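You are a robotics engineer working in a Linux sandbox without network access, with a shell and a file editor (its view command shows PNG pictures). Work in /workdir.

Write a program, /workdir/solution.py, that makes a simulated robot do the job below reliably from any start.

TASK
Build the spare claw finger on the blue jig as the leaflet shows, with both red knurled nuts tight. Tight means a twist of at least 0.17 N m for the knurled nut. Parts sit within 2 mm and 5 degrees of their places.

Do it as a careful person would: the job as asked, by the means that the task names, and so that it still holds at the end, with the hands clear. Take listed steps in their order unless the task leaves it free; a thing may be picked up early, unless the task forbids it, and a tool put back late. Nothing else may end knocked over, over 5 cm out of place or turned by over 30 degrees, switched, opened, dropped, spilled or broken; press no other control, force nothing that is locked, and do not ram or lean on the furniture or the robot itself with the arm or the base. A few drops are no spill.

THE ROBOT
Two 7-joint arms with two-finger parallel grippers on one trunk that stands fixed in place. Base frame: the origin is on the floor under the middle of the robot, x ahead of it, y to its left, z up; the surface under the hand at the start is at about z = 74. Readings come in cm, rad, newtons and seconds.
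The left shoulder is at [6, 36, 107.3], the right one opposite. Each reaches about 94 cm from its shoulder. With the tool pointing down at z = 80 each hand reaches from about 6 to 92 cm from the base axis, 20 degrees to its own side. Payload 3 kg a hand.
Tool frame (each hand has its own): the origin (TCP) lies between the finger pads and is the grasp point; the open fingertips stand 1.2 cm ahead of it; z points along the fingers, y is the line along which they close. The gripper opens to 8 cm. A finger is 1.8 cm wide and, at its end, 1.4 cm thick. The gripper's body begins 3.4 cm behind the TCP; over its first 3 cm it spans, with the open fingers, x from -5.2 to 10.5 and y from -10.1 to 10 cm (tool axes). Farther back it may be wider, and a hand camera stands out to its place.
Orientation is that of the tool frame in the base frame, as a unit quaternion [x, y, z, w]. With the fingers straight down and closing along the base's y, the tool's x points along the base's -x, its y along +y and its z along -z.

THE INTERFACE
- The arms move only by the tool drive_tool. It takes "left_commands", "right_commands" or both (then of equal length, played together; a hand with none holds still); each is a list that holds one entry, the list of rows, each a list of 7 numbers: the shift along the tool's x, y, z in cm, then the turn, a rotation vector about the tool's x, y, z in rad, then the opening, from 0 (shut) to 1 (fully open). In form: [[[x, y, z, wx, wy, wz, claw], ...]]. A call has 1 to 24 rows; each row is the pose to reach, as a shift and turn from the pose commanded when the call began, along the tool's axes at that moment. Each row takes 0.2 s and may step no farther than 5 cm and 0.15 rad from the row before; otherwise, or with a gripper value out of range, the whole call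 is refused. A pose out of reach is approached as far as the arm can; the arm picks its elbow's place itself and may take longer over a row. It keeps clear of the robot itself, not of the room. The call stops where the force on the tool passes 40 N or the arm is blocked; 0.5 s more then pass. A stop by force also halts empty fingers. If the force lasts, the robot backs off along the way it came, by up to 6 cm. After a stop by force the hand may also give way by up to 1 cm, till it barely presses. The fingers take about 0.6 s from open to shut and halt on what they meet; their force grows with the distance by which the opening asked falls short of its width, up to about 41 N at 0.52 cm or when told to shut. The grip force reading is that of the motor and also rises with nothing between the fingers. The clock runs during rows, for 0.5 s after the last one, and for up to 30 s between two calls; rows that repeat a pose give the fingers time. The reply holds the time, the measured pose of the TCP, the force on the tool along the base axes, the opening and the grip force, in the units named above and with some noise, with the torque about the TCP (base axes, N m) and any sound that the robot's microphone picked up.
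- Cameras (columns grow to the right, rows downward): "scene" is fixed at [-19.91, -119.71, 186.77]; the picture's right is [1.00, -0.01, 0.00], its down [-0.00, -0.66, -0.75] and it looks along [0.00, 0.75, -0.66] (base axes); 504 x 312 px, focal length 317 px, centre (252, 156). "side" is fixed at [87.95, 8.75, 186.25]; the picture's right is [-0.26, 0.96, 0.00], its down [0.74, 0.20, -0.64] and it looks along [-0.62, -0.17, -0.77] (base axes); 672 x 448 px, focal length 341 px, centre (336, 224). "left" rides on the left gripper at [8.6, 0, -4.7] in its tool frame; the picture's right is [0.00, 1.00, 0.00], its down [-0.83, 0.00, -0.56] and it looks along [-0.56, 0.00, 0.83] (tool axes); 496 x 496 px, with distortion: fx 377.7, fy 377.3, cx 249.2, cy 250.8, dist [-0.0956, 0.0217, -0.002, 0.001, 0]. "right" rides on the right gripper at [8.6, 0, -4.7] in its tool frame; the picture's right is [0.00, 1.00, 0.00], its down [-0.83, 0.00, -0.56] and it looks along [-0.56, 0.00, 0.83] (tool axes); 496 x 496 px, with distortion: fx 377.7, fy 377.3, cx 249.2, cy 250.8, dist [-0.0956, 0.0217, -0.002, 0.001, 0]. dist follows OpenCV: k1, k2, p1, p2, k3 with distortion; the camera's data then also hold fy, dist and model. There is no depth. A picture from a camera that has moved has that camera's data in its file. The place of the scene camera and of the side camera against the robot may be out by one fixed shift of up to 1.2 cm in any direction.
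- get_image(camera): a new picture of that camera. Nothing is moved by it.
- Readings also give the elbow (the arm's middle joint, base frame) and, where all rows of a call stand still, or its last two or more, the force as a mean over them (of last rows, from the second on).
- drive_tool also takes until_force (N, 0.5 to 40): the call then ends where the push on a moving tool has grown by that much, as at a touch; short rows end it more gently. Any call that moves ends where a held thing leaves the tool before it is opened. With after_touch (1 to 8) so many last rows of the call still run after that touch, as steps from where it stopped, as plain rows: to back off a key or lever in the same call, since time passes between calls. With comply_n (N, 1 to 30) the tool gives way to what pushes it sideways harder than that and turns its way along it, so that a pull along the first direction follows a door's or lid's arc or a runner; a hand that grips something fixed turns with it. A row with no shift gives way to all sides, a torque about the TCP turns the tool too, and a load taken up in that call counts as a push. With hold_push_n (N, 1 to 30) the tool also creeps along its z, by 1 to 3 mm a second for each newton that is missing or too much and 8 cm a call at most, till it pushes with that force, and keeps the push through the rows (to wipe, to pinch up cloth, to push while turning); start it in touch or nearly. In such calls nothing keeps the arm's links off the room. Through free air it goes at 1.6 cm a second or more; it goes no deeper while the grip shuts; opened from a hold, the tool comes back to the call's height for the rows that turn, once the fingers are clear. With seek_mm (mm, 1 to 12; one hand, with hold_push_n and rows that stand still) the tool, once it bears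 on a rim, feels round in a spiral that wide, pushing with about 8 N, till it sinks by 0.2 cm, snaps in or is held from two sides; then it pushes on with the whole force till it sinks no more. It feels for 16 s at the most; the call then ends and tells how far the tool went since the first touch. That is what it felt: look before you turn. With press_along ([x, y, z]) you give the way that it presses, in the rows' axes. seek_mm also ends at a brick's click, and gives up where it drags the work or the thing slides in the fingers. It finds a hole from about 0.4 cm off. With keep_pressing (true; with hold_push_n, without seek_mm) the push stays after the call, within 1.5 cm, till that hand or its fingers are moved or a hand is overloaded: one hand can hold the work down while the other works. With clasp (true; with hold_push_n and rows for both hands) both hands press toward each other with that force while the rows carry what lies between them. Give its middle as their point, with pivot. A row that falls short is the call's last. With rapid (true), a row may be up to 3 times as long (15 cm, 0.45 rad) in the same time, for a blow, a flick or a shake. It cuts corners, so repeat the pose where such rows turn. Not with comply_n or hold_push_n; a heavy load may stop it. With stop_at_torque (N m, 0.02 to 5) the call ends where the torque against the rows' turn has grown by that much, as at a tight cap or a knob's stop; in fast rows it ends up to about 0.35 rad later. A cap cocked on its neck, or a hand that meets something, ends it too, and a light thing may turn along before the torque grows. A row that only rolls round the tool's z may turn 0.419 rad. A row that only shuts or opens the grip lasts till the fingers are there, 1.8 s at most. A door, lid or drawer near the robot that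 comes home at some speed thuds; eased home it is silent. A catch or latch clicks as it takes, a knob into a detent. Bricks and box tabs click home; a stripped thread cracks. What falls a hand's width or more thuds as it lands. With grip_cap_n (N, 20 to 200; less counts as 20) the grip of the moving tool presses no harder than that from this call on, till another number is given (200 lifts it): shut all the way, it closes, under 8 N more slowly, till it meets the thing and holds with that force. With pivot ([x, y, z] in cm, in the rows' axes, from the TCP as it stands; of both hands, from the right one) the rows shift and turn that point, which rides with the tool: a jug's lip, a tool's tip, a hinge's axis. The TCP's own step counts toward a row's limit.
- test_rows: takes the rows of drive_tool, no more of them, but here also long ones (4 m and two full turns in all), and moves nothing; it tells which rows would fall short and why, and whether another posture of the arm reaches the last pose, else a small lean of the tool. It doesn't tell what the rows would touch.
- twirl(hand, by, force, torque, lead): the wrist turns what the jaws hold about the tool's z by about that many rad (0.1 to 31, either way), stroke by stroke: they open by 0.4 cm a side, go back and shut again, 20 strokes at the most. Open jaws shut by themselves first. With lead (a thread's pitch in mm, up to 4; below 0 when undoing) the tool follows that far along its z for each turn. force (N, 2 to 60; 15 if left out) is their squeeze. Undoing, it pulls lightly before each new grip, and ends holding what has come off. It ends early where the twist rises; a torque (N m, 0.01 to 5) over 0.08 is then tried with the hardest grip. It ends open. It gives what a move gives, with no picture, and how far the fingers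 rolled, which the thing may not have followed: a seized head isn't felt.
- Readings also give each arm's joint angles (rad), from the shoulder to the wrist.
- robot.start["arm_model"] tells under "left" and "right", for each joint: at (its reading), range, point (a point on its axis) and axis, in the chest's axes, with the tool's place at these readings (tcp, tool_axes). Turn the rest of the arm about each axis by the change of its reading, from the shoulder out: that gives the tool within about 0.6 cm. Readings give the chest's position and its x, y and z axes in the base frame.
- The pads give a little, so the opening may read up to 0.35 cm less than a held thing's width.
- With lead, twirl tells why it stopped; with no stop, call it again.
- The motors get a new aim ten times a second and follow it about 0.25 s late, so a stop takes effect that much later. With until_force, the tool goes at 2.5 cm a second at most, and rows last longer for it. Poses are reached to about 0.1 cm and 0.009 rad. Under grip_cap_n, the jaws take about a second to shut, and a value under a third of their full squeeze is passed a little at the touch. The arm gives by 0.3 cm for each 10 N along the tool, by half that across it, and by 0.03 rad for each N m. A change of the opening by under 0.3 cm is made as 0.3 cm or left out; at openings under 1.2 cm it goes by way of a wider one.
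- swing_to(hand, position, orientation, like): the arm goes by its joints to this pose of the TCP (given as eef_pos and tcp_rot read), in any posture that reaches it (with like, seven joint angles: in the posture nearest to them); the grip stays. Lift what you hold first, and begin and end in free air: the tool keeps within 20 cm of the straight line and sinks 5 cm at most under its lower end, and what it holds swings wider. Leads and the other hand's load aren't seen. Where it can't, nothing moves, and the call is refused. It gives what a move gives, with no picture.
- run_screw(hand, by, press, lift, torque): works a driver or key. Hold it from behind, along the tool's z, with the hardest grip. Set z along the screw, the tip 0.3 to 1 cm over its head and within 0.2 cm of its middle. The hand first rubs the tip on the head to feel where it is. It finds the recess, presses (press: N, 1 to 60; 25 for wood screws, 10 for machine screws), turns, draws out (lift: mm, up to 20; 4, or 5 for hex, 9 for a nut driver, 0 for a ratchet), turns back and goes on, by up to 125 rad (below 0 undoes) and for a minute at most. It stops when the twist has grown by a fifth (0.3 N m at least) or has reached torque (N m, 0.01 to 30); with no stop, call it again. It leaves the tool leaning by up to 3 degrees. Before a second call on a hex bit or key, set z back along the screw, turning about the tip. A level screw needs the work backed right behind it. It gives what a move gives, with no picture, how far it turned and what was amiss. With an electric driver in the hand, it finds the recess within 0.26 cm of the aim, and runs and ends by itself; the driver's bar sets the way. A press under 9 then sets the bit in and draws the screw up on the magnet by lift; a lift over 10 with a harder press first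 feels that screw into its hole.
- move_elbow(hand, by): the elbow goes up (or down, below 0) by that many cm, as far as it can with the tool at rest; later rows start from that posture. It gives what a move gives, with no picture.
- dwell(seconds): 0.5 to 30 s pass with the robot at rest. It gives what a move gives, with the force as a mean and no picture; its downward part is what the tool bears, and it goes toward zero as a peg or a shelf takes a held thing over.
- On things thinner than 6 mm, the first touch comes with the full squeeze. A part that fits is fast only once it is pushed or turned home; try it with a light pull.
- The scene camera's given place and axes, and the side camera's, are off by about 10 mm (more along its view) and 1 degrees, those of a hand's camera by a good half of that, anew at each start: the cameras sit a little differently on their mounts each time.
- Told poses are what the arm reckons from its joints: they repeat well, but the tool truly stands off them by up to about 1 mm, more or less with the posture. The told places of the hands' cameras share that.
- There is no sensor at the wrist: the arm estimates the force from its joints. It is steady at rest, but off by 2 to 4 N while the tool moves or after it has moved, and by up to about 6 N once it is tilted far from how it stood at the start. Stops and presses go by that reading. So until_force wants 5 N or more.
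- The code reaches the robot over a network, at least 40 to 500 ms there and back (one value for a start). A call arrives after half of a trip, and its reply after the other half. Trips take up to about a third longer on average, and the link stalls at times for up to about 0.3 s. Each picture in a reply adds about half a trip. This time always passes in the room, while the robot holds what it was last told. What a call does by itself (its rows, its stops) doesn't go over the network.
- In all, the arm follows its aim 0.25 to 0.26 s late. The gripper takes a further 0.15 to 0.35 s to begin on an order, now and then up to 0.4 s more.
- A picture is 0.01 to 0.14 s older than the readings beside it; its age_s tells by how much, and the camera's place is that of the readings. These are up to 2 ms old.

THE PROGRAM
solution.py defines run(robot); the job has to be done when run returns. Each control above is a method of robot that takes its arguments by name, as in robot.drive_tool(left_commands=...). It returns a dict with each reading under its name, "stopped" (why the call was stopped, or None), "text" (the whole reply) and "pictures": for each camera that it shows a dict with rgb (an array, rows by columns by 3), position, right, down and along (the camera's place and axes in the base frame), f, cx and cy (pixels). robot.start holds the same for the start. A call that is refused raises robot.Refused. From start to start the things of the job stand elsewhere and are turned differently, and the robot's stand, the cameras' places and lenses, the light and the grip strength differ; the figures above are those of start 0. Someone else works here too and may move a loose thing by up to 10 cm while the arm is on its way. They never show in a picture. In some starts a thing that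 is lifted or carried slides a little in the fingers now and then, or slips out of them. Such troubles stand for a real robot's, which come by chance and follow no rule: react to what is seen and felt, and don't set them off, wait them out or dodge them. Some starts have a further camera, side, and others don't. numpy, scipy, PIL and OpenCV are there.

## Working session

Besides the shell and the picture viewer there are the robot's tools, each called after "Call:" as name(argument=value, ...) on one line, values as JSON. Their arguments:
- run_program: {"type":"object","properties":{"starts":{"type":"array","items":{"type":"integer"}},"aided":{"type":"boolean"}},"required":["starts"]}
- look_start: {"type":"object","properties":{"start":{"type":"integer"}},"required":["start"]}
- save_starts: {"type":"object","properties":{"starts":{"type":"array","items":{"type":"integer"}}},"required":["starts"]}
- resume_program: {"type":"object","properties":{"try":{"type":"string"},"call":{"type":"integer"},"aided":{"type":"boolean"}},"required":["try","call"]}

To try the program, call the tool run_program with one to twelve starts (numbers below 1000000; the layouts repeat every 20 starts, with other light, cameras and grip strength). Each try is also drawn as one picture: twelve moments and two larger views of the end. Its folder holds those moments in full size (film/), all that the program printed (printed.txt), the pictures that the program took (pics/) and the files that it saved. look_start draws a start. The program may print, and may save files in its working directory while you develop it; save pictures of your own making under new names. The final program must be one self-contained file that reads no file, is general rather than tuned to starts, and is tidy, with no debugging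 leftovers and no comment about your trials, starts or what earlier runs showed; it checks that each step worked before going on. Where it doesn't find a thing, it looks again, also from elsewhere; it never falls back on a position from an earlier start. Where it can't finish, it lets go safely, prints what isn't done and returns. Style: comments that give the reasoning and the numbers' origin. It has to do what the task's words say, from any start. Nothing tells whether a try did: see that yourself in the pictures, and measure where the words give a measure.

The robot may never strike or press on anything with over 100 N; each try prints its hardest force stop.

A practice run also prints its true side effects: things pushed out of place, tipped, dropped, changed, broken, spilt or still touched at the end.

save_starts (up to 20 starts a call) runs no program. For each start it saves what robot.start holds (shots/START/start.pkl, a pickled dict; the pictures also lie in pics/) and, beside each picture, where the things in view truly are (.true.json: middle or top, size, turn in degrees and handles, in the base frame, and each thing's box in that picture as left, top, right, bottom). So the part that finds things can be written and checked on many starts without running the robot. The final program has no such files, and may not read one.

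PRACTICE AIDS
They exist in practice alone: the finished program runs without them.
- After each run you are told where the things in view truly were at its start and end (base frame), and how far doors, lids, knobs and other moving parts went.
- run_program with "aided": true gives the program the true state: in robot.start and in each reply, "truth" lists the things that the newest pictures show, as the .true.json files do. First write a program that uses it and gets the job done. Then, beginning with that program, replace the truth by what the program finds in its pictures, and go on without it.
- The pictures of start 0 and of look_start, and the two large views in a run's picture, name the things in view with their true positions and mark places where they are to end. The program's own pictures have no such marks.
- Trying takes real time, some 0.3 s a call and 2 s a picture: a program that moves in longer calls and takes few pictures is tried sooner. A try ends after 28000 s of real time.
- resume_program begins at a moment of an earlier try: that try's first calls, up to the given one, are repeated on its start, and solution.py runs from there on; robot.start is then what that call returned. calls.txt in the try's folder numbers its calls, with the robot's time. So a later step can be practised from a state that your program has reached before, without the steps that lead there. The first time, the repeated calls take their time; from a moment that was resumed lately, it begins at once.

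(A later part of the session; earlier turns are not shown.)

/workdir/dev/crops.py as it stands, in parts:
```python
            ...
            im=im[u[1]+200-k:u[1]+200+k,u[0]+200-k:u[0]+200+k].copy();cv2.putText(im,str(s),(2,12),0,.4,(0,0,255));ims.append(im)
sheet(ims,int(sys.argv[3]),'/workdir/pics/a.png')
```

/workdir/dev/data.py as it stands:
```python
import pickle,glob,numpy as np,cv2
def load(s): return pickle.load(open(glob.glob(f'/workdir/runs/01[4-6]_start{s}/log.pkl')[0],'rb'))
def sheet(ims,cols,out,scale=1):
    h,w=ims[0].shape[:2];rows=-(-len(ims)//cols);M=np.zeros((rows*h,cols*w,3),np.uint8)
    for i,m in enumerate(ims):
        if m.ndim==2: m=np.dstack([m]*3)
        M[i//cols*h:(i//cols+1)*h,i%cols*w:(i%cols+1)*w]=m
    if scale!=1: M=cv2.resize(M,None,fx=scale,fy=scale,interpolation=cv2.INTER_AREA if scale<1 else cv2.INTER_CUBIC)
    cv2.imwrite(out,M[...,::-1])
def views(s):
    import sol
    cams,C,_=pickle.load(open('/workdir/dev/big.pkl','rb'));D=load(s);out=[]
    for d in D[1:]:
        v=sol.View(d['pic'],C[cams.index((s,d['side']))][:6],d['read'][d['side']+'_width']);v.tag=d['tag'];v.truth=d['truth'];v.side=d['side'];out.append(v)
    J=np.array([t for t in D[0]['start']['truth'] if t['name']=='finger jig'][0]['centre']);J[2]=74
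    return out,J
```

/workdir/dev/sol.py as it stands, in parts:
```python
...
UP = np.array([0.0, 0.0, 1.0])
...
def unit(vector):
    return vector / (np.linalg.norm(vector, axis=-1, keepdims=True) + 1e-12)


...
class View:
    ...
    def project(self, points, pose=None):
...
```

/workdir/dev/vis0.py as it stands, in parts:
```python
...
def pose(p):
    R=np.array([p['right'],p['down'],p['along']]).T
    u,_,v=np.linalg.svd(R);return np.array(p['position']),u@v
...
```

View /workdir/pics/c.png

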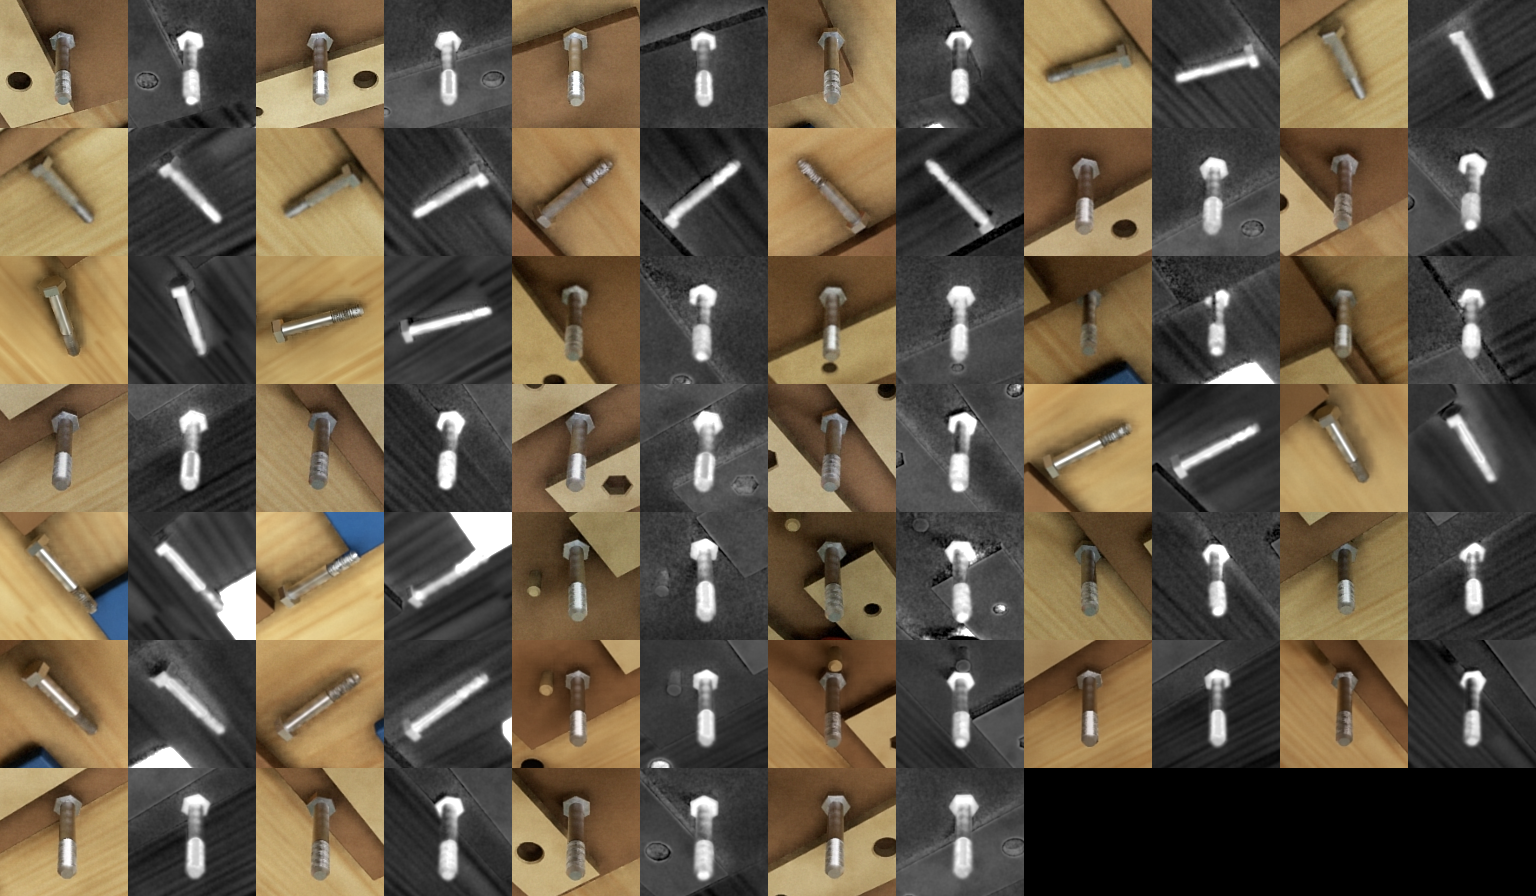

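View /workdir/pics/s.png

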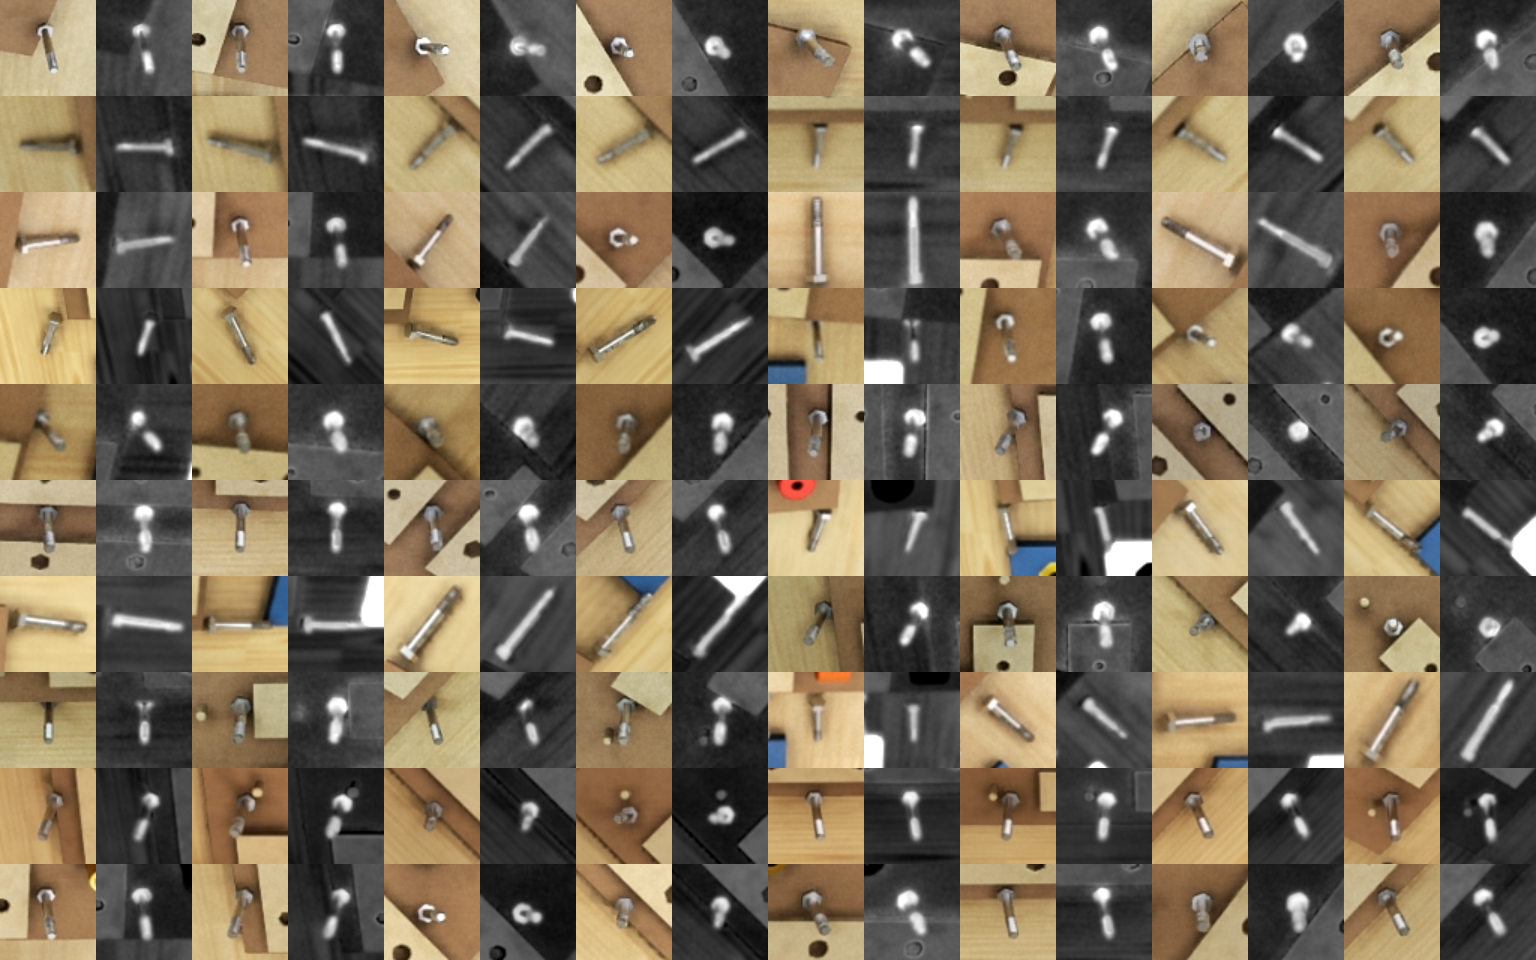

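```bash
cd /workdir/dev; cat > zoomk.py <<'EOF'
from sol import *
from data import *
ims=[]
for s,name,ids in ((29,'nut',(2,3)),(21,'roller',(1,)),(25,'roller',(0,1)),(36,'bushing',(0,1)),(21,'bushing',(0,)),(25,'bolt',(3,)),(21,'spacer',(0,))):
    V,J=views(s);V=[v for v in V if v.tag.startswith('close') and name in v.tag]
    for i in ids:
        v=V[i];P=np.array(eval(v.tag[v.tag.index('['):]));d=unit(P-v.pose[0]);x=unit(np.cross(UP,d));y=np.cross(x,d);t=(np.arange(300)-150)/60
        im=cv2.remap(v.rgb,v.project(P-t[None,:,None]*x+t[:,None,None]*y).astype(np.float32),None,cv2.INTER_CUBIC).clip(0,255).astype(np.uint8)
        im[::30,::3]=255;im[::3,::30]=255;ims.append(im)
sheet(ims,5,'/workdir/pics/a.png')
EOF
python zoomk.py
```

```text
(no output)
```

View /workdir/pics/a.png

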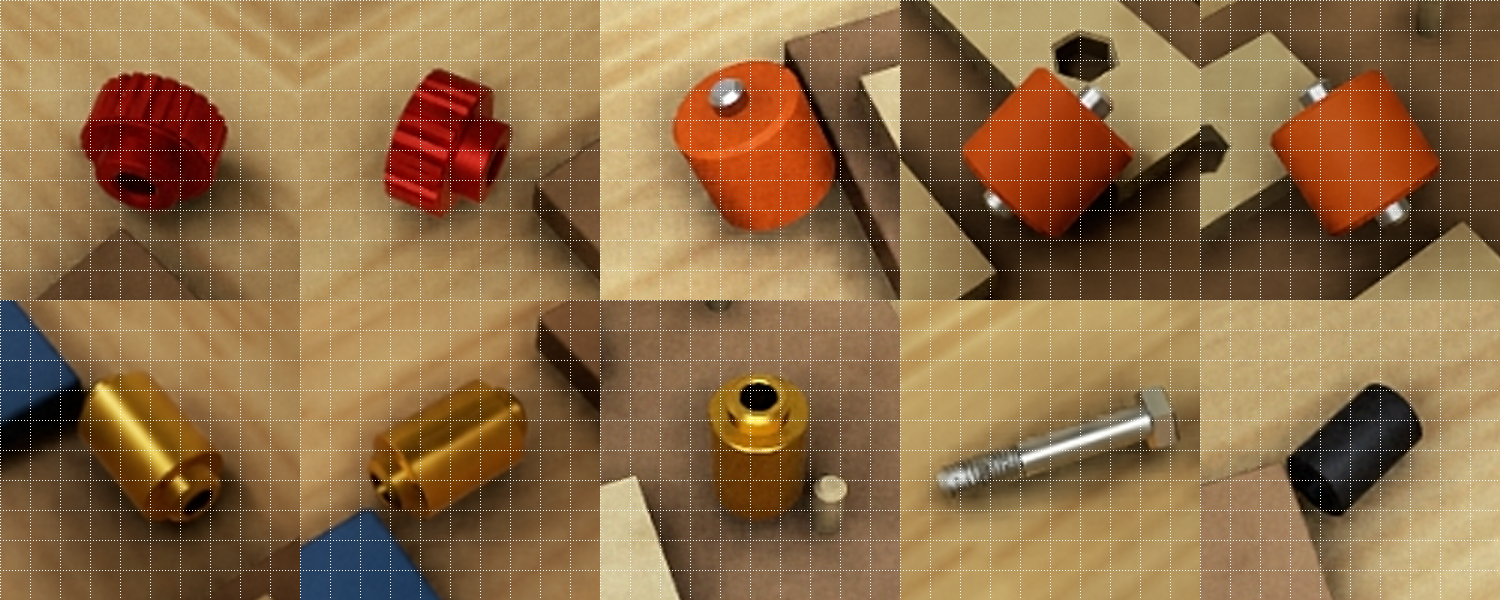

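```bash
cd /workdir; ls; ls dev src runs; cat dev/build.sh; cat src/a_head.py src/b_view.py
```

```text
dev
dump.py
mont.py
pics
runs
shots
solution.py
src
start0
dev:
base0.py
base1.py
big.pkl
bigba.py
bigba2.py
build.sh
cal.pkl
col.py
collect1.py
crops.py
data.py
grey.py
mont.py
obs.pkl
sol.py
t1.py
t2.py
t3.py
tcal.py
truth.py
vis0.py
zoomk.py

runs:
002_start0
003_start3
004_start3
005_start3
006_start16
007_start16
008_start16
009_start16
010_start16
011_start16
012_start16
013_start16
014_start20
014_start21
014_start22
014_start23
015_start24
015_start25
015_start26
015_start27
015_start28
015_start29
015_start30
015_start31
015_start32
015_start33
015_start34
015_start35
016_start36
016_start37
016_start38
016_start39

src:
a_head.py
b_view.py
c_maps.py
d_jig.py
#!/bin/bash
cat /workdir/src/[a-z]_*.py > /workdir/dev/sol.py
import cv2
import numpy as np
from scipy.optimize import least_squares
from scipy.spatial.transform import Rotation

# ---------------------------------------------------------------------------
# Geometry. Lengths are in cm, angles in rad. A pose is (position, rotation).
# ---------------------------------------------------------------------------
UP = np.array([0.0, 0.0, 1.0])
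DOWN = np.diag([-1.0, 1.0, -1.0])  # the tool with its fingers straight down
TABLE = 74.0

# A hand camera's nominal place in its tool frame (columns: right, down, along).
CAMERA_AT = np.array([8.6, 0.0, -4.73])
CAMERA_AXES = np.array([[0, 1, 0], [-0.827, 0, -0.562], [-0.562, 0, 0.827]]).T

# The jig, measured in hand-camera pictures. Its frame lies on the table under
# its middle, with y along its length. Outlines run clockwise seen from above.
JIG_TOP = 1.0
JIG_BLUE = np.array([(-4.485, -10.98), (-4.485, 10.98), (4.485, 10.98), (4.485, -10.98)])
JIG_YELLOW = np.array([
    (-3.33, -7.293), (-2.956, -5.584), (0.192, -5.584), (0.007, 4.307),
    (-3.63, 7.527), (-3.176, 10.0), (-1.124, 10.234), (2.62, 6.495),
    (2.406, 4.416), (2.41, -8.271), (1.497, -9.414), (0.141, -9.412)])
POST_TOP = 2.4
SOCKETS = np.array([(0.8, -7.6), (1.0, 5.7)])
ROLLER_POST, BUSHING_POST = np.array([(-1.6, -6.9), (-1.8, 8.5)])


def turn(vector):
    return Rotation.from_rotvec(vector).as_matrix()


def turn_vector(rotation):
    return Rotation.from_matrix(rotation).as_rotvec()


def yawed(angle):
    return turn(UP * angle)


def unit(vector):
    return vector / (np.linalg.norm(vector, axis=-1, keepdims=True) + 1e-12)


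def lifted(xy, z):
    xy = np.asarray(xy, float)
    return np.concatenate([xy, np.full(xy.shape[:-1] + (1,), z)], -1)


def placed(pose, points):
    """Points given in the pose's frame, in the frame that the pose is given in."""
    return np.asarray(points) @ pose[1].T + pose[0]


def local(pose, points):
    return (np.asarray(points) - pose[0]) @ pose[1]


def nudged(pose, step):
    """The pose after a shift (step[:3]) and a turn (step[3:]) in its own axes."""
    return pose[0] + pose[1] @ step[:3], pose[1] @ turn(step[3:6])


def rim(polygon, z, spacing=0.3):
    """Points along a clockwise polygon, clear of its corners, and their outward normals."""
    points, normals = [], []
    for a, b in zip(polygon, np.roll(polygon, -1, 0)):
        length = np.linalg.norm(b - a)
        along = (b - a) / length
        for s in np.linspace(0.25, length - 0.25, max(2, int(length / spacing))):
            points.append(a + s * along)
            normals.append((-along[1], along[0]))
    return lifted(points, z), lifted(normals, 0)


# ---------------------------------------------------------------------------
# Pictures
# ---------------------------------------------------------------------------
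class View:
    """A hand-camera picture with the pose of the camera and of the tool."""

    def __init__(self, picture, mount, opening):
        self.rgb = picture["rgb"].astype(np.float32)
        self.focal = np.array([picture["f"], picture.get("fy", picture["f"])])
        self.centre = np.array([picture["cx"], picture["cy"]])
        self.dist = np.array(picture.get("dist", np.zeros(5)), float)
        axes = np.array([picture["right"], picture["down"], picture["along"]]).T
        self.told = np.array(picture["position"], float), turn(turn_vector(axes))
        tool_axes = self.told[1] @ turn(turn_vector(CAMERA_AXES)).T
        self.tool = self.told[0] - tool_axes @ CAMERA_AT, tool_axes
        self.pose = nudged(self.told, mount)
        self.opening = opening
        self.maps = {}

    def project(self, points, pose=None):
        q = local(pose or self.pose, points)
        depth = np.maximum(q[..., 2], 0.1)
        x, y = q[..., 0] / depth, q[..., 1] / depth
        k1, k2, p1, p2 = self.dist[:4]
        r2 = np.minimum(x * x + y * y, 2)  # the lens model holds only near the picture
        radial = 1 + k1 * r2 + k2 * r2 * r2
        bent = np.stack([x * radial + 2 * p1 * x * y + p2 * (r2 + 2 * x * x),
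                         y * radial + 2 * p2 * x * y + p1 * (r2 + 2 * y * y)], -1)
        return bent * self.focal + self.centre

    def rays(self, pixels):
        """Unit directions, in the base frame, in which these pixels look."""
        xy = ((np.asarray(pixels, float) - self.centre) / self.focal).reshape(-1, 1, 2)
        xy = cv2.undistortPoints(xy, np.eye(3), self.dist).reshape(-1, 2)
        return unit(lifted(xy, 1) @ self.pose[1].T)

    def on_plane(self, pixels, z):
        rays = self.rays(pixels)
        return self.pose[0] + rays * ((z - self.pose[0][2]) / np.minimum(rays[:, 2:], -0.02))

    def __getitem__(self, name):
        if name not in self.maps:
            self.maps[name] = MAPS[name](self).astype(np.float32)
        return self.maps[name]


def sample(image, pixels, outside=None):
    """Bilinear samples of an image at an array of pixel places."""
    grid = np.asarray(pixels, np.float32)
    if grid.size == 0:
        return np.zeros(grid.shape[:-1])
    flat = grid.reshape(-1, grid.shape[-2], 2)
    border = cv2.BORDER_REPLICATE if outside is None else cv2.BORDER_CONSTANT
    values = cv2.remap(image, flat, None, cv2.INTER_LINEAR, borderMode=border, borderValue=outside or 0)
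    return values.reshape(grid.shape[:-1] + image.shape[2:])


def trace(view, name, points, normals, reach, least, along=None):
    """Where the map `name` falls off fastest near a model's edge points.

    Returns which points have such an edge, its pixels and its normals in the picture.
    """
    pixels = view.project(points)
    tangent = view.project(points + 0.01 * (np.cross(UP, normals) if along is None else along)) - pixels
    across = unit(tangent[:, ::-1] * (1, -1))
    across *= np.sign(((view.project(points + 0.01 * normals) - pixels) * across).sum(1))[:, None]
    steps = np.arange(-reach - 2, reach + 2.1, 0.5)
    line = pixels[:, None] + across[:, None] * steps[:, None]
    profile = sample(view[name], line)
    fall, steps = profile[:, :-2] - profile[:, 2:], steps[1:-1]
    best = fall[:, 3:-3].argmax(1) + 3
    height = fall[np.arange(len(fall)), best]
    weight = np.clip(fall - 0.25 * height[:, None], 0, None) * (abs(steps - steps[best, None]) <= 2)
    found = pixels + across * ((weight @ steps) / (weight.sum(1) + 1e-9))[:, None]
    return (height > least) & (sample(view["clear"], found, 0) > 0.99), found, across
```

```bash
cd /workdir; cat src/c_maps.py src/d_jig.py
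```

```text
def finger_pieces(opening):
    """Corners of the convex pieces of both fingers in the tool frame.

    The pad is 1.8 wide, 1.4 thick at its end and rounded there; behind it the
    finger slants outward to the gripper's body.
    """
    tip = [(0.5, 0, 1.4, 1.2), (0.9, 0, 1.4, 0.8), (0.9, 0, 1.6, -0.7)]
    shank = [(0.95, 0.9, 1.8, -0.7), (1.05, 1.3, 2.7, -3.0), (1.05, 1.3, 2.7, -3.6)]
    return [np.array([(sx * x, side * (opening / 2 + y), z)
                      for x, inner, outer, z in piece for y in (inner, outer) for sx in (-1, 1)])
            for side in (-1, 1) for piece in (tip, shank)]


def clear_map(view, margin=3):
    """1 where the picture shows the room, 0 at its border and on the own fingers."""
    clear = np.zeros(view.rgb.shape[:2], np.uint8)
    clear[3:-3, 3:-3] = 1
    for piece in finger_pieces(view.opening):
        hull = cv2.convexHull(view.project(placed(view.tool, piece)).round().astype(np.int32))
        cv2.fillConvexPoly(clear, hull, 0)
        cv2.polylines(clear, [hull], True, 0, 2 * margin)
    return clear


def blue_map(view):
    red, _, blue = view.rgb.transpose(2, 0, 1)
    return blue - red


def yellow_map(view):
    red, green, blue = view.rgb.transpose(2, 0, 1)
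    return (red + green) / 2 - blue


def jig_map(view):
    """+1 on the jig's blue, -1 on its yellow, 0 elsewhere."""
    red, green, blue = cv2.blur(view.rgb, (3, 3)).transpose(2, 0, 1) + 4
    return 1.0 * ((blue > 1.3 * red) & (blue > 1.1 * green)) - ((blue < 0.4 * green) & (green > 0.7 * red))


MAPS = {"clear": clear_map, "blue": blue_map, "yellow": yellow_map, "jig": jig_map}


# ---------------------------------------------------------------------------
# Flat things: a search over the whole plane, then a fit to their edges
# ---------------------------------------------------------------------------
def from_above(views, name, middle, half, z, cell):
    """The mean of a map over the views, on a level square at height z; rows run along x."""
    ticks = np.arange(-half, half + cell / 2, cell)
    grid = lifted(np.stack(np.meshgrid(ticks, ticks, indexing="ij"), -1) + middle[:2], z)
    total, count = 0, 1e-3
    for view in views:
        pixels = view.project(grid)
        seen = sample(view["clear"], pixels, 0) * (local(view.pose, grid)[..., 2] > 1)
        total, count = total + seen * sample(view[name], pixels), count + seen
    return (total / count).astype(np.float32), grid


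def match(plan, grid, layers, yaws, count=1):
    """The best level poses of a pattern of (polygon, value) layers in a plan.

    Returns (score, pose) pairs; the score is 1 where the plan equals the pattern.
    """
    cell = grid[1, 0, 0] - grid[0, 0, 0]
    half = int(max(np.linalg.norm(polygon, axis=1).max() for polygon, _ in layers) / cell) + 2
    scores = []
    for yaw in yaws:
        pattern = np.zeros((2 * half + 1,) * 2, np.float32)
        for polygon, value in layers:
            corners = (polygon @ yawed(yaw)[:2, :2].T / cell + half)[:, ::-1]
            cv2.fillPoly(pattern, [(corners * 16).round().astype(np.int32)], value, shift=4)
        scores.append(cv2.filter2D(plan, -1, pattern / (pattern ** 2).sum(), borderType=cv2.BORDER_CONSTANT))
    scores, found = np.array(scores), []
    for _ in range(count):
        k, i, j = np.unravel_index(scores.argmax(), scores.shape)
        found.append((float(scores[k, i, j]), (grid[i, j].copy(), yawed(yaws[k]))))
        scores[:, np.linalg.norm(grid - grid[i, j], axis=-1) < 3.5] = -1
    return found


def find_jig(view, middle, half, yaws):
    """The jig's rough pose from one picture, or None."""
    plan, grid = from_above([view], "jig", middle, half, TABLE + JIG_TOP, 0.4)
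    score, (at, axes) = match(plan, grid, [(JIG_BLUE, 1), (JIG_YELLOW, -1)], yaws)[0]
    return (at - UP * JIG_TOP, axes) if score > 0.5 else None


def jig_edges(view, jig, reach, covered=False):
    """The jig's edges in a picture: (points in the jig's frame, pixels, normals in the picture).

    Of the blue slab only the upper edges that face away are sharp outlines.
    `covered` leaves out the yellow outline, for when a plate lies over it.
    """
    eye = local(jig, view.pose[0])
    points, normals = rim(JIG_BLUE, JIG_TOP - 0.06)
    away = ((eye - points) * normals).sum(1) < -0.5
    outlines = [("blue", points[away], normals[away])]
    if not covered:
        points, normals = rim(JIG_YELLOW, JIG_TOP + 0.06)
        free = np.ones(len(points), bool)
        for height in np.linspace(0, POST_TOP - JIG_TOP, 5):
            passing = points + (eye - points) * height / (eye[2] - JIG_TOP)
            for post in (*SOCKETS, ROLLER_POST, BUSHING_POST):
                free &= np.linalg.norm(passing[:, :2] - post, axis=1) > 1.2
        outlines.append(("yellow", points[free], normals[free]))
    found = []
    for name, points, normals in outlines:
        ok, pixels, across = trace(view, name, placed(jig, points), normals @ jig[1].T, reach, 8)
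        found.append((points[ok], pixels[ok], across[ok]))
    return [np.concatenate(column) for column in zip(*found)]


def edge_gaps(view, camera, thing, edges):
    points, pixels, across = edges
    return ((view.project(placed(thing, points), camera) - pixels) * across).sum(1)


def solve(gaps, spread, scales):
    """The step that closes the gaps best, each of its numbers held to its expected spread.

    One Gauss-Newton round is made for each of `scales`; gaps far above it barely count.
    """
    spread = np.asarray(spread, float)
    x, one = np.zeros(len(spread)), np.eye(len(spread))
    for scale in scales:
        gap = gaps(x * spread)
        slope = np.stack([(gaps((x + 1e-3 * e) * spread) - gap) / 1e-3 for e in one])
        weighted = slope / (scale ** 2 + gap ** 2)
        x -= np.linalg.solve(weighted @ slope.T + one, weighted @ gap + x)
    return x * spread


def calibrate(views, jig):
    """The true mount of a hand camera and the jig's pose, from pictures of the jig.

    Each picture is first fitted alone. The mount and the jig then have to
    explain all fits, each up to the arm's own error of 0.5 mm and 1.5 mrad.
    """
    fits = []
    for view in views:
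        seen = find_jig(view, jig[0], 14, [turn_vector(jig[1])[2] + d for d in (-0.04, 0, 0.04)])
        if seen is None:
            continue
        for reach in (14, 8, 4, 2):
            edges = jig_edges(view, seen, reach)
            seen = nudged(seen, solve(lambda x: edge_gaps(view, view.pose, nudged(seen, x), edges),
                                      [1, 1, 1, 0.02, 0.02, 0.02], [reach / 2, reach / 6]))
        if np.sum(abs(edge_gaps(view, view.pose, seen, edges)) < 0.7) > 80:
            fits.append((view, seen, edges))
    if len(fits) < 3:
        return None

    def gaps(x):
        thing = nudged(jig, x[6:12])
        return np.concatenate([edge_gaps(view, nudged(nudged(view.told, x[:6]), own), thing, edges)
                               for (view, _, edges), own in zip(fits, x[12:].reshape(-1, 6))])

    spread = np.r_[0.5, 0.5, 0.8, [0.006] * 3, 2, 2, 0.03, 0.0005, 0.0005, 0.05,
                   ([0.02] * 3 + [0.0007] * 3) * len(fits)]
    x = solve(gaps, spread, [20, 5, 1, 0.4, 0.4])
    return x[:6], nudged(jig, x[6:12]), x, gaps(x)
```

```bash
cd /workdir; cat dev/data.py dev/truth.py dev/grey.py dev/base1.py; cat dev/collect1.py
```

```text
import pickle,glob,numpy as np,cv2
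def load(s): return pickle.load(open(glob.glob(f'/workdir/runs/01[4-6]_start{s}/log.pkl')[0],'rb'))
def sheet(ims,cols,out,scale=1):
    h,w=ims[0].shape[:2];rows=-(-len(ims)//cols);M=np.zeros((rows*h,cols*w,3),np.uint8)
    for i,m in enumerate(ims):
        if m.ndim==2: m=np.dstack([m]*3)
        M[i//cols*h:(i//cols+1)*h,i%cols*w:(i%cols+1)*w]=m
    if scale!=1: M=cv2.resize(M,None,fx=scale,fy=scale,interpolation=cv2.INTER_AREA if scale<1 else cv2.INTER_CUBIC)
    cv2.imwrite(out,M[...,::-1])
def views(s):
    import sol
    cams,C,_=pickle.load(open('/workdir/dev/big.pkl','rb'));D=load(s);out=[]
    for d in D[1:]:
        v=sol.View(d['pic'],C[cams.index((s,d['side']))][:6],d['read'][d['side']+'_width']);v.tag=d['tag'];v.truth=d['truth'];v.side=d['side'];out.append(v)
    J=np.array([t for t in D[0]['start']['truth'] if t['name']=='finger jig'][0]['centre']);J[2]=74
    return out,J
import json,glob,pickle,numpy as np
def truth(s):
    T={}
    for f in glob.glob(f'/workdir/shots/{s}/pics/*.true.json'):
        for t in json.load(open(f))['things']:
            T[(t['name'],tuple(t['centre']))]=t
    return list(T.values())
if __name__=='__main__':
  for s in range(20):
    T=truth(s);J=np.array([t for t in T if t['name']=='finger jig'][0]['centre']);J[2]=0
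    L=([t for t in T if 'leaflet' in t['name']]+[dict(centre=[0,0,0],yaw=0)])[0];B=[t for t in T if t['name']=='bolt board'][0]
    d=pickle.load(open(f'/workdir/shots/{s}/start.pkl','rb'))
    print(s,'jig',J[:2],'leaf',np.round(L['centre']-J,1)[:2],L['yaw'],'board',np.round(B['centre']-J,1)[:2],B['yaw'],'L',d['left_eef_pos'],'R',d['right_eef_pos'])
    print('    ',' | '.join('%s %.0f,%.0f,%.1f t%s'%(t['name'].split()[-1][:4],*(t['centre']-J),t.get('tilt')) for t in sorted(T,key=lambda t:t['name']) if t['name'].split()[-1] in('bolt','spacer','bushing','roller','nut')))
from sol import *
from data import *
import sys
def grey_map(view):
    red,green,blue=cv2.GaussianBlur(view.rgb,(0,0),.7).transpose(2,0,1)+6
    ratio=blue/red
    wood=(view['clear']>0)&(ratio>.25)&(ratio<.8)&(green>.6*red)&(red>50)
    r,q=red[wood][::7],ratio[wood][::7]
    line=np.polyfit(r,q,1)
    return ratio-np.polyval(line,red)
ims=[];mode=sys.argv[1]
for s in range(20,40):
    V,J=views(s)
    for v in V:
        if v.tag.startswith('close hex') if mode=='c' else v.tag=='survey':
          for t in v.truth:
            if t['name']!='hex bolt' or (mode=='c' and str(t['centre']) not in v.tag): continue
            if t['tilt']<5 and s%3: continue
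            u=v.project(np.array(t['centre'])).round().astype(int);k=64 if mode=='c' else 32
            g=np.clip(grey_map(v)*500+60,0,255).astype(np.uint8)
            for im in (v.rgb.astype(np.uint8),np.dstack([g]*3)):
                im=cv2.copyMakeBorder(im,200,200,200,200,cv2.BORDER_CONSTANT)[u[1]+200-k:u[1]+200+k,u[0]+200-k:u[0]+200+k];ims.append(cv2.resize(im,(128,128)) if mode=='c' else cv2.resize(im,(96,96)))
sheet(ims,12 if mode=='c' else 16,'/workdir/pics/%s.png'%mode)
import numpy as np, cv2, pickle, time
from scipy.spatial.transform import Rotation as Rot
np.set_printoptions(suppress=True,precision=3,linewidth=200)
DOWN=np.diag([-1.,1,-1])
def Rz(a): return Rot.from_rotvec([0,0,a]).as_matrix()
def Ry(a): return Rot.from_rotvec([0,a,0]).as_matrix()
def Rx(a): return Rot.from_rotvec([a,0,0]).as_matrix()
LOG=[]
class Arm:
    def __init__(s,robot,side):
        s.r=robot;s.side=side;s.read(robot.start);s.g=s.w/8
    def read(s,r):
        s.last=r;h=s.side
        s.p=np.array(r[h+'_eef_pos'],float);s.R=Rot.from_quat(r[h+'_tcp_rot']).as_matrix();s.w=r[h+'_width']
        s.F=np.array(r[h+'_contact_force'])
    def show(s,tag):
        r=s.last;h=s.side
        print(f"{r['t']:6.1f} {h[0]} {tag} p={s.p} rot={Rot.from_matrix(s.R@DOWN).as_rotvec()} F={s.F} M={r[h+'_moment']} w={s.w} gf={r[h+'_finger_force']} ",[l[:230].replace('the force on the tool changed by as much as was asked; the commanded pose now lies on the row\'s line, as far along as the tool got','TOUCH') for l in r['text'].split('\n') if not l.startswith(('left_','right_','t:','chest')) and 'joints allow' not in l and 'stops so far' not in l] or '')
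    def move(s,p=None,R=None,g=None,step=4.,hold=0,tag=None,**kw):
        p=s.p if p is None else np.array(p,float);R=s.R if R is None else R
        if g is not None: s.g=g
        d=s.R.T@(p-s.p);w=Rot.from_matrix(s.R.T@R).as_rotvec()
        n=int(max(1,np.ceil(np.linalg.norm(d)/step),np.ceil(np.linalg.norm(w)/0.14)))
        rows=[[*map(float,d*(i+1)/n),*map(float,w*(i+1)/n),s.g] for i in range(n)]
        rows+= [rows[-1]]*hold
        s.read(s.r.drive_tool(**{s.side+'_commands':[rows[:24]]},**kw))
        if tag: s.show(tag)
    def fine(s,p,R=None,tag=None):
        R=s.R if R is None else R
        for i in range(4):
            e=np.array(p)-s.p;w=Rot.from_matrix(R@s.R.T).as_rotvec()
            if abs(e).max()<.06 and abs(w).max()<.0055: break
            s.move(p,R)
        if tag:s.show(tag)
    def grip(s,g,tag=None,**kw):
        s.g=g;s.read(s.r.drive_tool(**{s.side+'_commands':[[[0,0,0,0,0,0,g]]]},**kw))
        if tag:s.show(tag)
    def look(s,*names):
        r=s.r.get_image(camera=s.side);LOG.append((s.side,s.last,r))
        for t in r.get('truth',[]):
            if any(n in t['name'] for n in names): print('     TRUE',t['name'],t['centre'],t['yaw'],t['tilt'])
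        return r
CAMP=np.array([8.6,0,-4.7]); CAMR=np.array([[0,1,0],[-0.827,0,-0.562],[-0.562,0,0.827]]).T
def view(A,T,yaw,pitch,dist,*names):
    Rm=Rz(yaw)@Ry(pitch)@DOWN
    A.move(np.array(T)-Rm@CAMR[:,2]*dist-Rm@CAMP,Rm);return A.look(*names)
def save(): pickle.dump(LOG,open('log.pkl','wb'))
import numpy as np, cv2, pickle, time
from scipy.spatial.transform import Rotation as Rot
np.set_printoptions(suppress=True,precision=3,linewidth=200)
DOWN=np.diag([-1.,1,-1])
def Rz(a): return Rot.from_rotvec([0,0,a]).as_matrix()
def Ry(a): return Rot.from_rotvec([0,a,0]).as_matrix()
def Rx(a): return Rot.from_rotvec([a,0,0]).as_matrix()
LOG=[]
class Arm:
    def __init__(s,robot,side):
        s.r=robot;s.side=side;s.read(robot.start);s.g=s.w/8
    def read(s,r):
        s.last=r;h=s.side
        s.p=np.array(r[h+'_eef_pos'],float);s.R=Rot.from_quat(r[h+'_tcp_rot']).as_matrix();s.w=r[h+'_width']
        s.F=np.array(r[h+'_contact_force'])
    def show(s,tag):
        r=s.last;h=s.side
        print(f"{r['t']:6.1f} {h[0]} {tag} p={s.p} rot={Rot.from_matrix(s.R@DOWN).as_rotvec()} F={s.F} M={r[h+'_moment']} w={s.w} gf={r[h+'_finger_force']} ",[l[:230].replace('the force on the tool changed by as much as was asked; the commanded pose now lies on the row\'s line, as far along as the tool got','TOUCH') for l in r['text'].split('\n') if not l.startswith(('left_','right_','t:','chest')) and 'joints allow' not in l and 'stops so far' not in l] or '')
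    def move(s,p=None,R=None,g=None,step=4.,hold=0,tag=None,**kw):
        p=s.p if p is None else np.array(p,float);R=s.R if R is None else R
        if g is not None: s.g=g
        d=s.R.T@(p-s.p);w=Rot.from_matrix(s.R.T@R).as_rotvec()
        n=int(max(1,np.ceil(np.linalg.norm(d)/step),np.ceil(np.linalg.norm(w)/0.14)))
        rows=[[*map(float,d*(i+1)/n),*map(float,w*(i+1)/n),s.g] for i in range(n)]
        rows+= [rows[-1]]*hold
        s.read(s.r.drive_tool(**{s.side+'_commands':[rows[:24]]},**kw))
        if tag: s.show(tag)
    def fine(s,p,R=None,tag=None):
        R=s.R if R is None else R
        for i in range(4):
            e=np.array(p)-s.p;w=Rot.from_matrix(R@s.R.T).as_rotvec()
            if abs(e).max()<.06 and abs(w).max()<.0055: break
            s.move(p,R)
        if tag:s.show(tag)
    def grip(s,g,tag=None,**kw):
        s.g=g;s.read(s.r.drive_tool(**{s.side+'_commands':[[[0,0,0,0,0,0,g]]]},**kw))
        if tag:s.show(tag)
    def look(s,*names):
        r=s.r.get_image(camera=s.side);LOG.append((s.side,s.last,r))
        for t in r.get('truth',[]):
            if any(n in t['name'] for n in names): print('     TRUE',t['name'],t['centre'],t['yaw'],t['tilt'])
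        return r
CAMP=np.array([8.6,0,-4.7]); CAMR=np.array([[0,1,0],[-0.827,0,-0.562],[-0.562,0,0.827]]).T
def view(A,T,yaw,pitch,dist,*names):
    Rm=Rz(yaw)@Ry(pitch)@DOWN
    A.move(np.array(T)-Rm@CAMR[:,2]*dist-Rm@CAMP,Rm);return A.look(*names)
def save(): pickle.dump(LOG,open('log.pkl','wb'))
KINDS=('hex bolt','black spacer','pivot bushing','grip roller','knurled nut')
TR={}
def shot(A,tag):
    r=A.r.get_image(camera=A.side)
    LOG.append(dict(side=A.side,tag=tag,read={k:v for k,v in A.last.items() if k not in('pictures','truth','text')},pic=r['pictures'][A.side],truth=r.get('truth',[])))
    note(r)
def note(r):
    for t in r.get('truth',[]): TR[(t['name'],tuple(np.round(t['centre'],0)))]=t
def go(A,p,R,g):
    # roll rows may be longer than others, but keep it simple
    while True:
        w=Rot.from_matrix(A.R.T@R).as_rotvec()
        A.move(p,R,g=g,step=4.8)
        if np.linalg.norm(w)<24*.14: break
    if np.linalg.norm(A.p-p)>.5: A.show('SHORT %s'%p)
def vw(A,T,yaw,pitch,dist,g,tag):
    Rm=Rz(np.radians(yaw))@Ry(pitch)@DOWN
    go(A,np.array(T)-Rm@CAMR[:,2]*dist-Rm@CAMP,Rm,g);shot(A,tag)
def find(n): return [t for k,t in TR.items() if k[0]==n]
def run(robot):
    L=Arm(robot,'left');R=Arm(robot,'right');note(robot.start)
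    LOG.append(dict(tag='start',start={k:v for k,v in robot.start.items()}))
    J=np.array(find('finger jig')[0]['centre']);J[2]=75
    go(R,[45,J[1]-42,100],DOWN,1)
    for yaw,pitch,d,g in ((0,0,24,1),(55,0,22,.6),(-70,.6,24,.3),(-130,0,22,.1)): vw(L,J,yaw,pitch,d,g,'cal')
    T=J+[-3,27,1]
    for yaw,pitch,d in ((-90,.5,32),(0,.2,32)): vw(L,T,yaw,pitch,d,1,'plates')
    for t in find('finger plate'):
        a=np.radians(t['yaw']+90);P=np.array(t['centre'])+Rz(a)@np.array([1.76,-1.4,0])
        for dz in (12,5):
            go(L,P+[0,0,dz],Rz(a-np.pi/2)@DOWN,.45);shot(L,'plate')
        go(L,P+[0,0,8],L.R,.45)
    go(L,[45,J[1]+42,100],DOWN,1)
    for yaw,pitch,d,g in ((0,0,24,1),(-55,0,22,.6),(70,.6,24,.3),(130,0,22,.1)): vw(R,J,yaw,pitch,d,g,'cal')
    T=J+[-2,-26,0]
    for yaw,pitch,d in ((90,.1,33),(45,.6,35),(0,.1,33),(-55,.1,33)): vw(R,T,yaw,pitch,d,1,'survey')
    parts=[t for n in KINDS for t in find(n)];parts.sort(key=lambda t:t['centre'][1])
    lf=find('claw finger leaflet')[0];a=np.radians(lf['yaw']+90);n=np.array([np.cos(a),np.sin(a),0])
    yaws=[-35,55]
    for t in parts:
        for yaw in yaws:
            P=np.array(t['centre']);P[2]=83.5
            over=(P-lf['centre'])@n+9.65-(87-74)*.36+10.5+1.5
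            if over>0 and abs((P-lf['centre'])@[-n[1],n[0],0])<33: P=P-n*over
            go(R,P,Rz(np.radians(yaw))@DOWN,.5);shot(R,'close %s %s'%(t['name'],t['centre']))
        yaws=yaws[::-1]
    print(len(parts),'parts')
    save()
```

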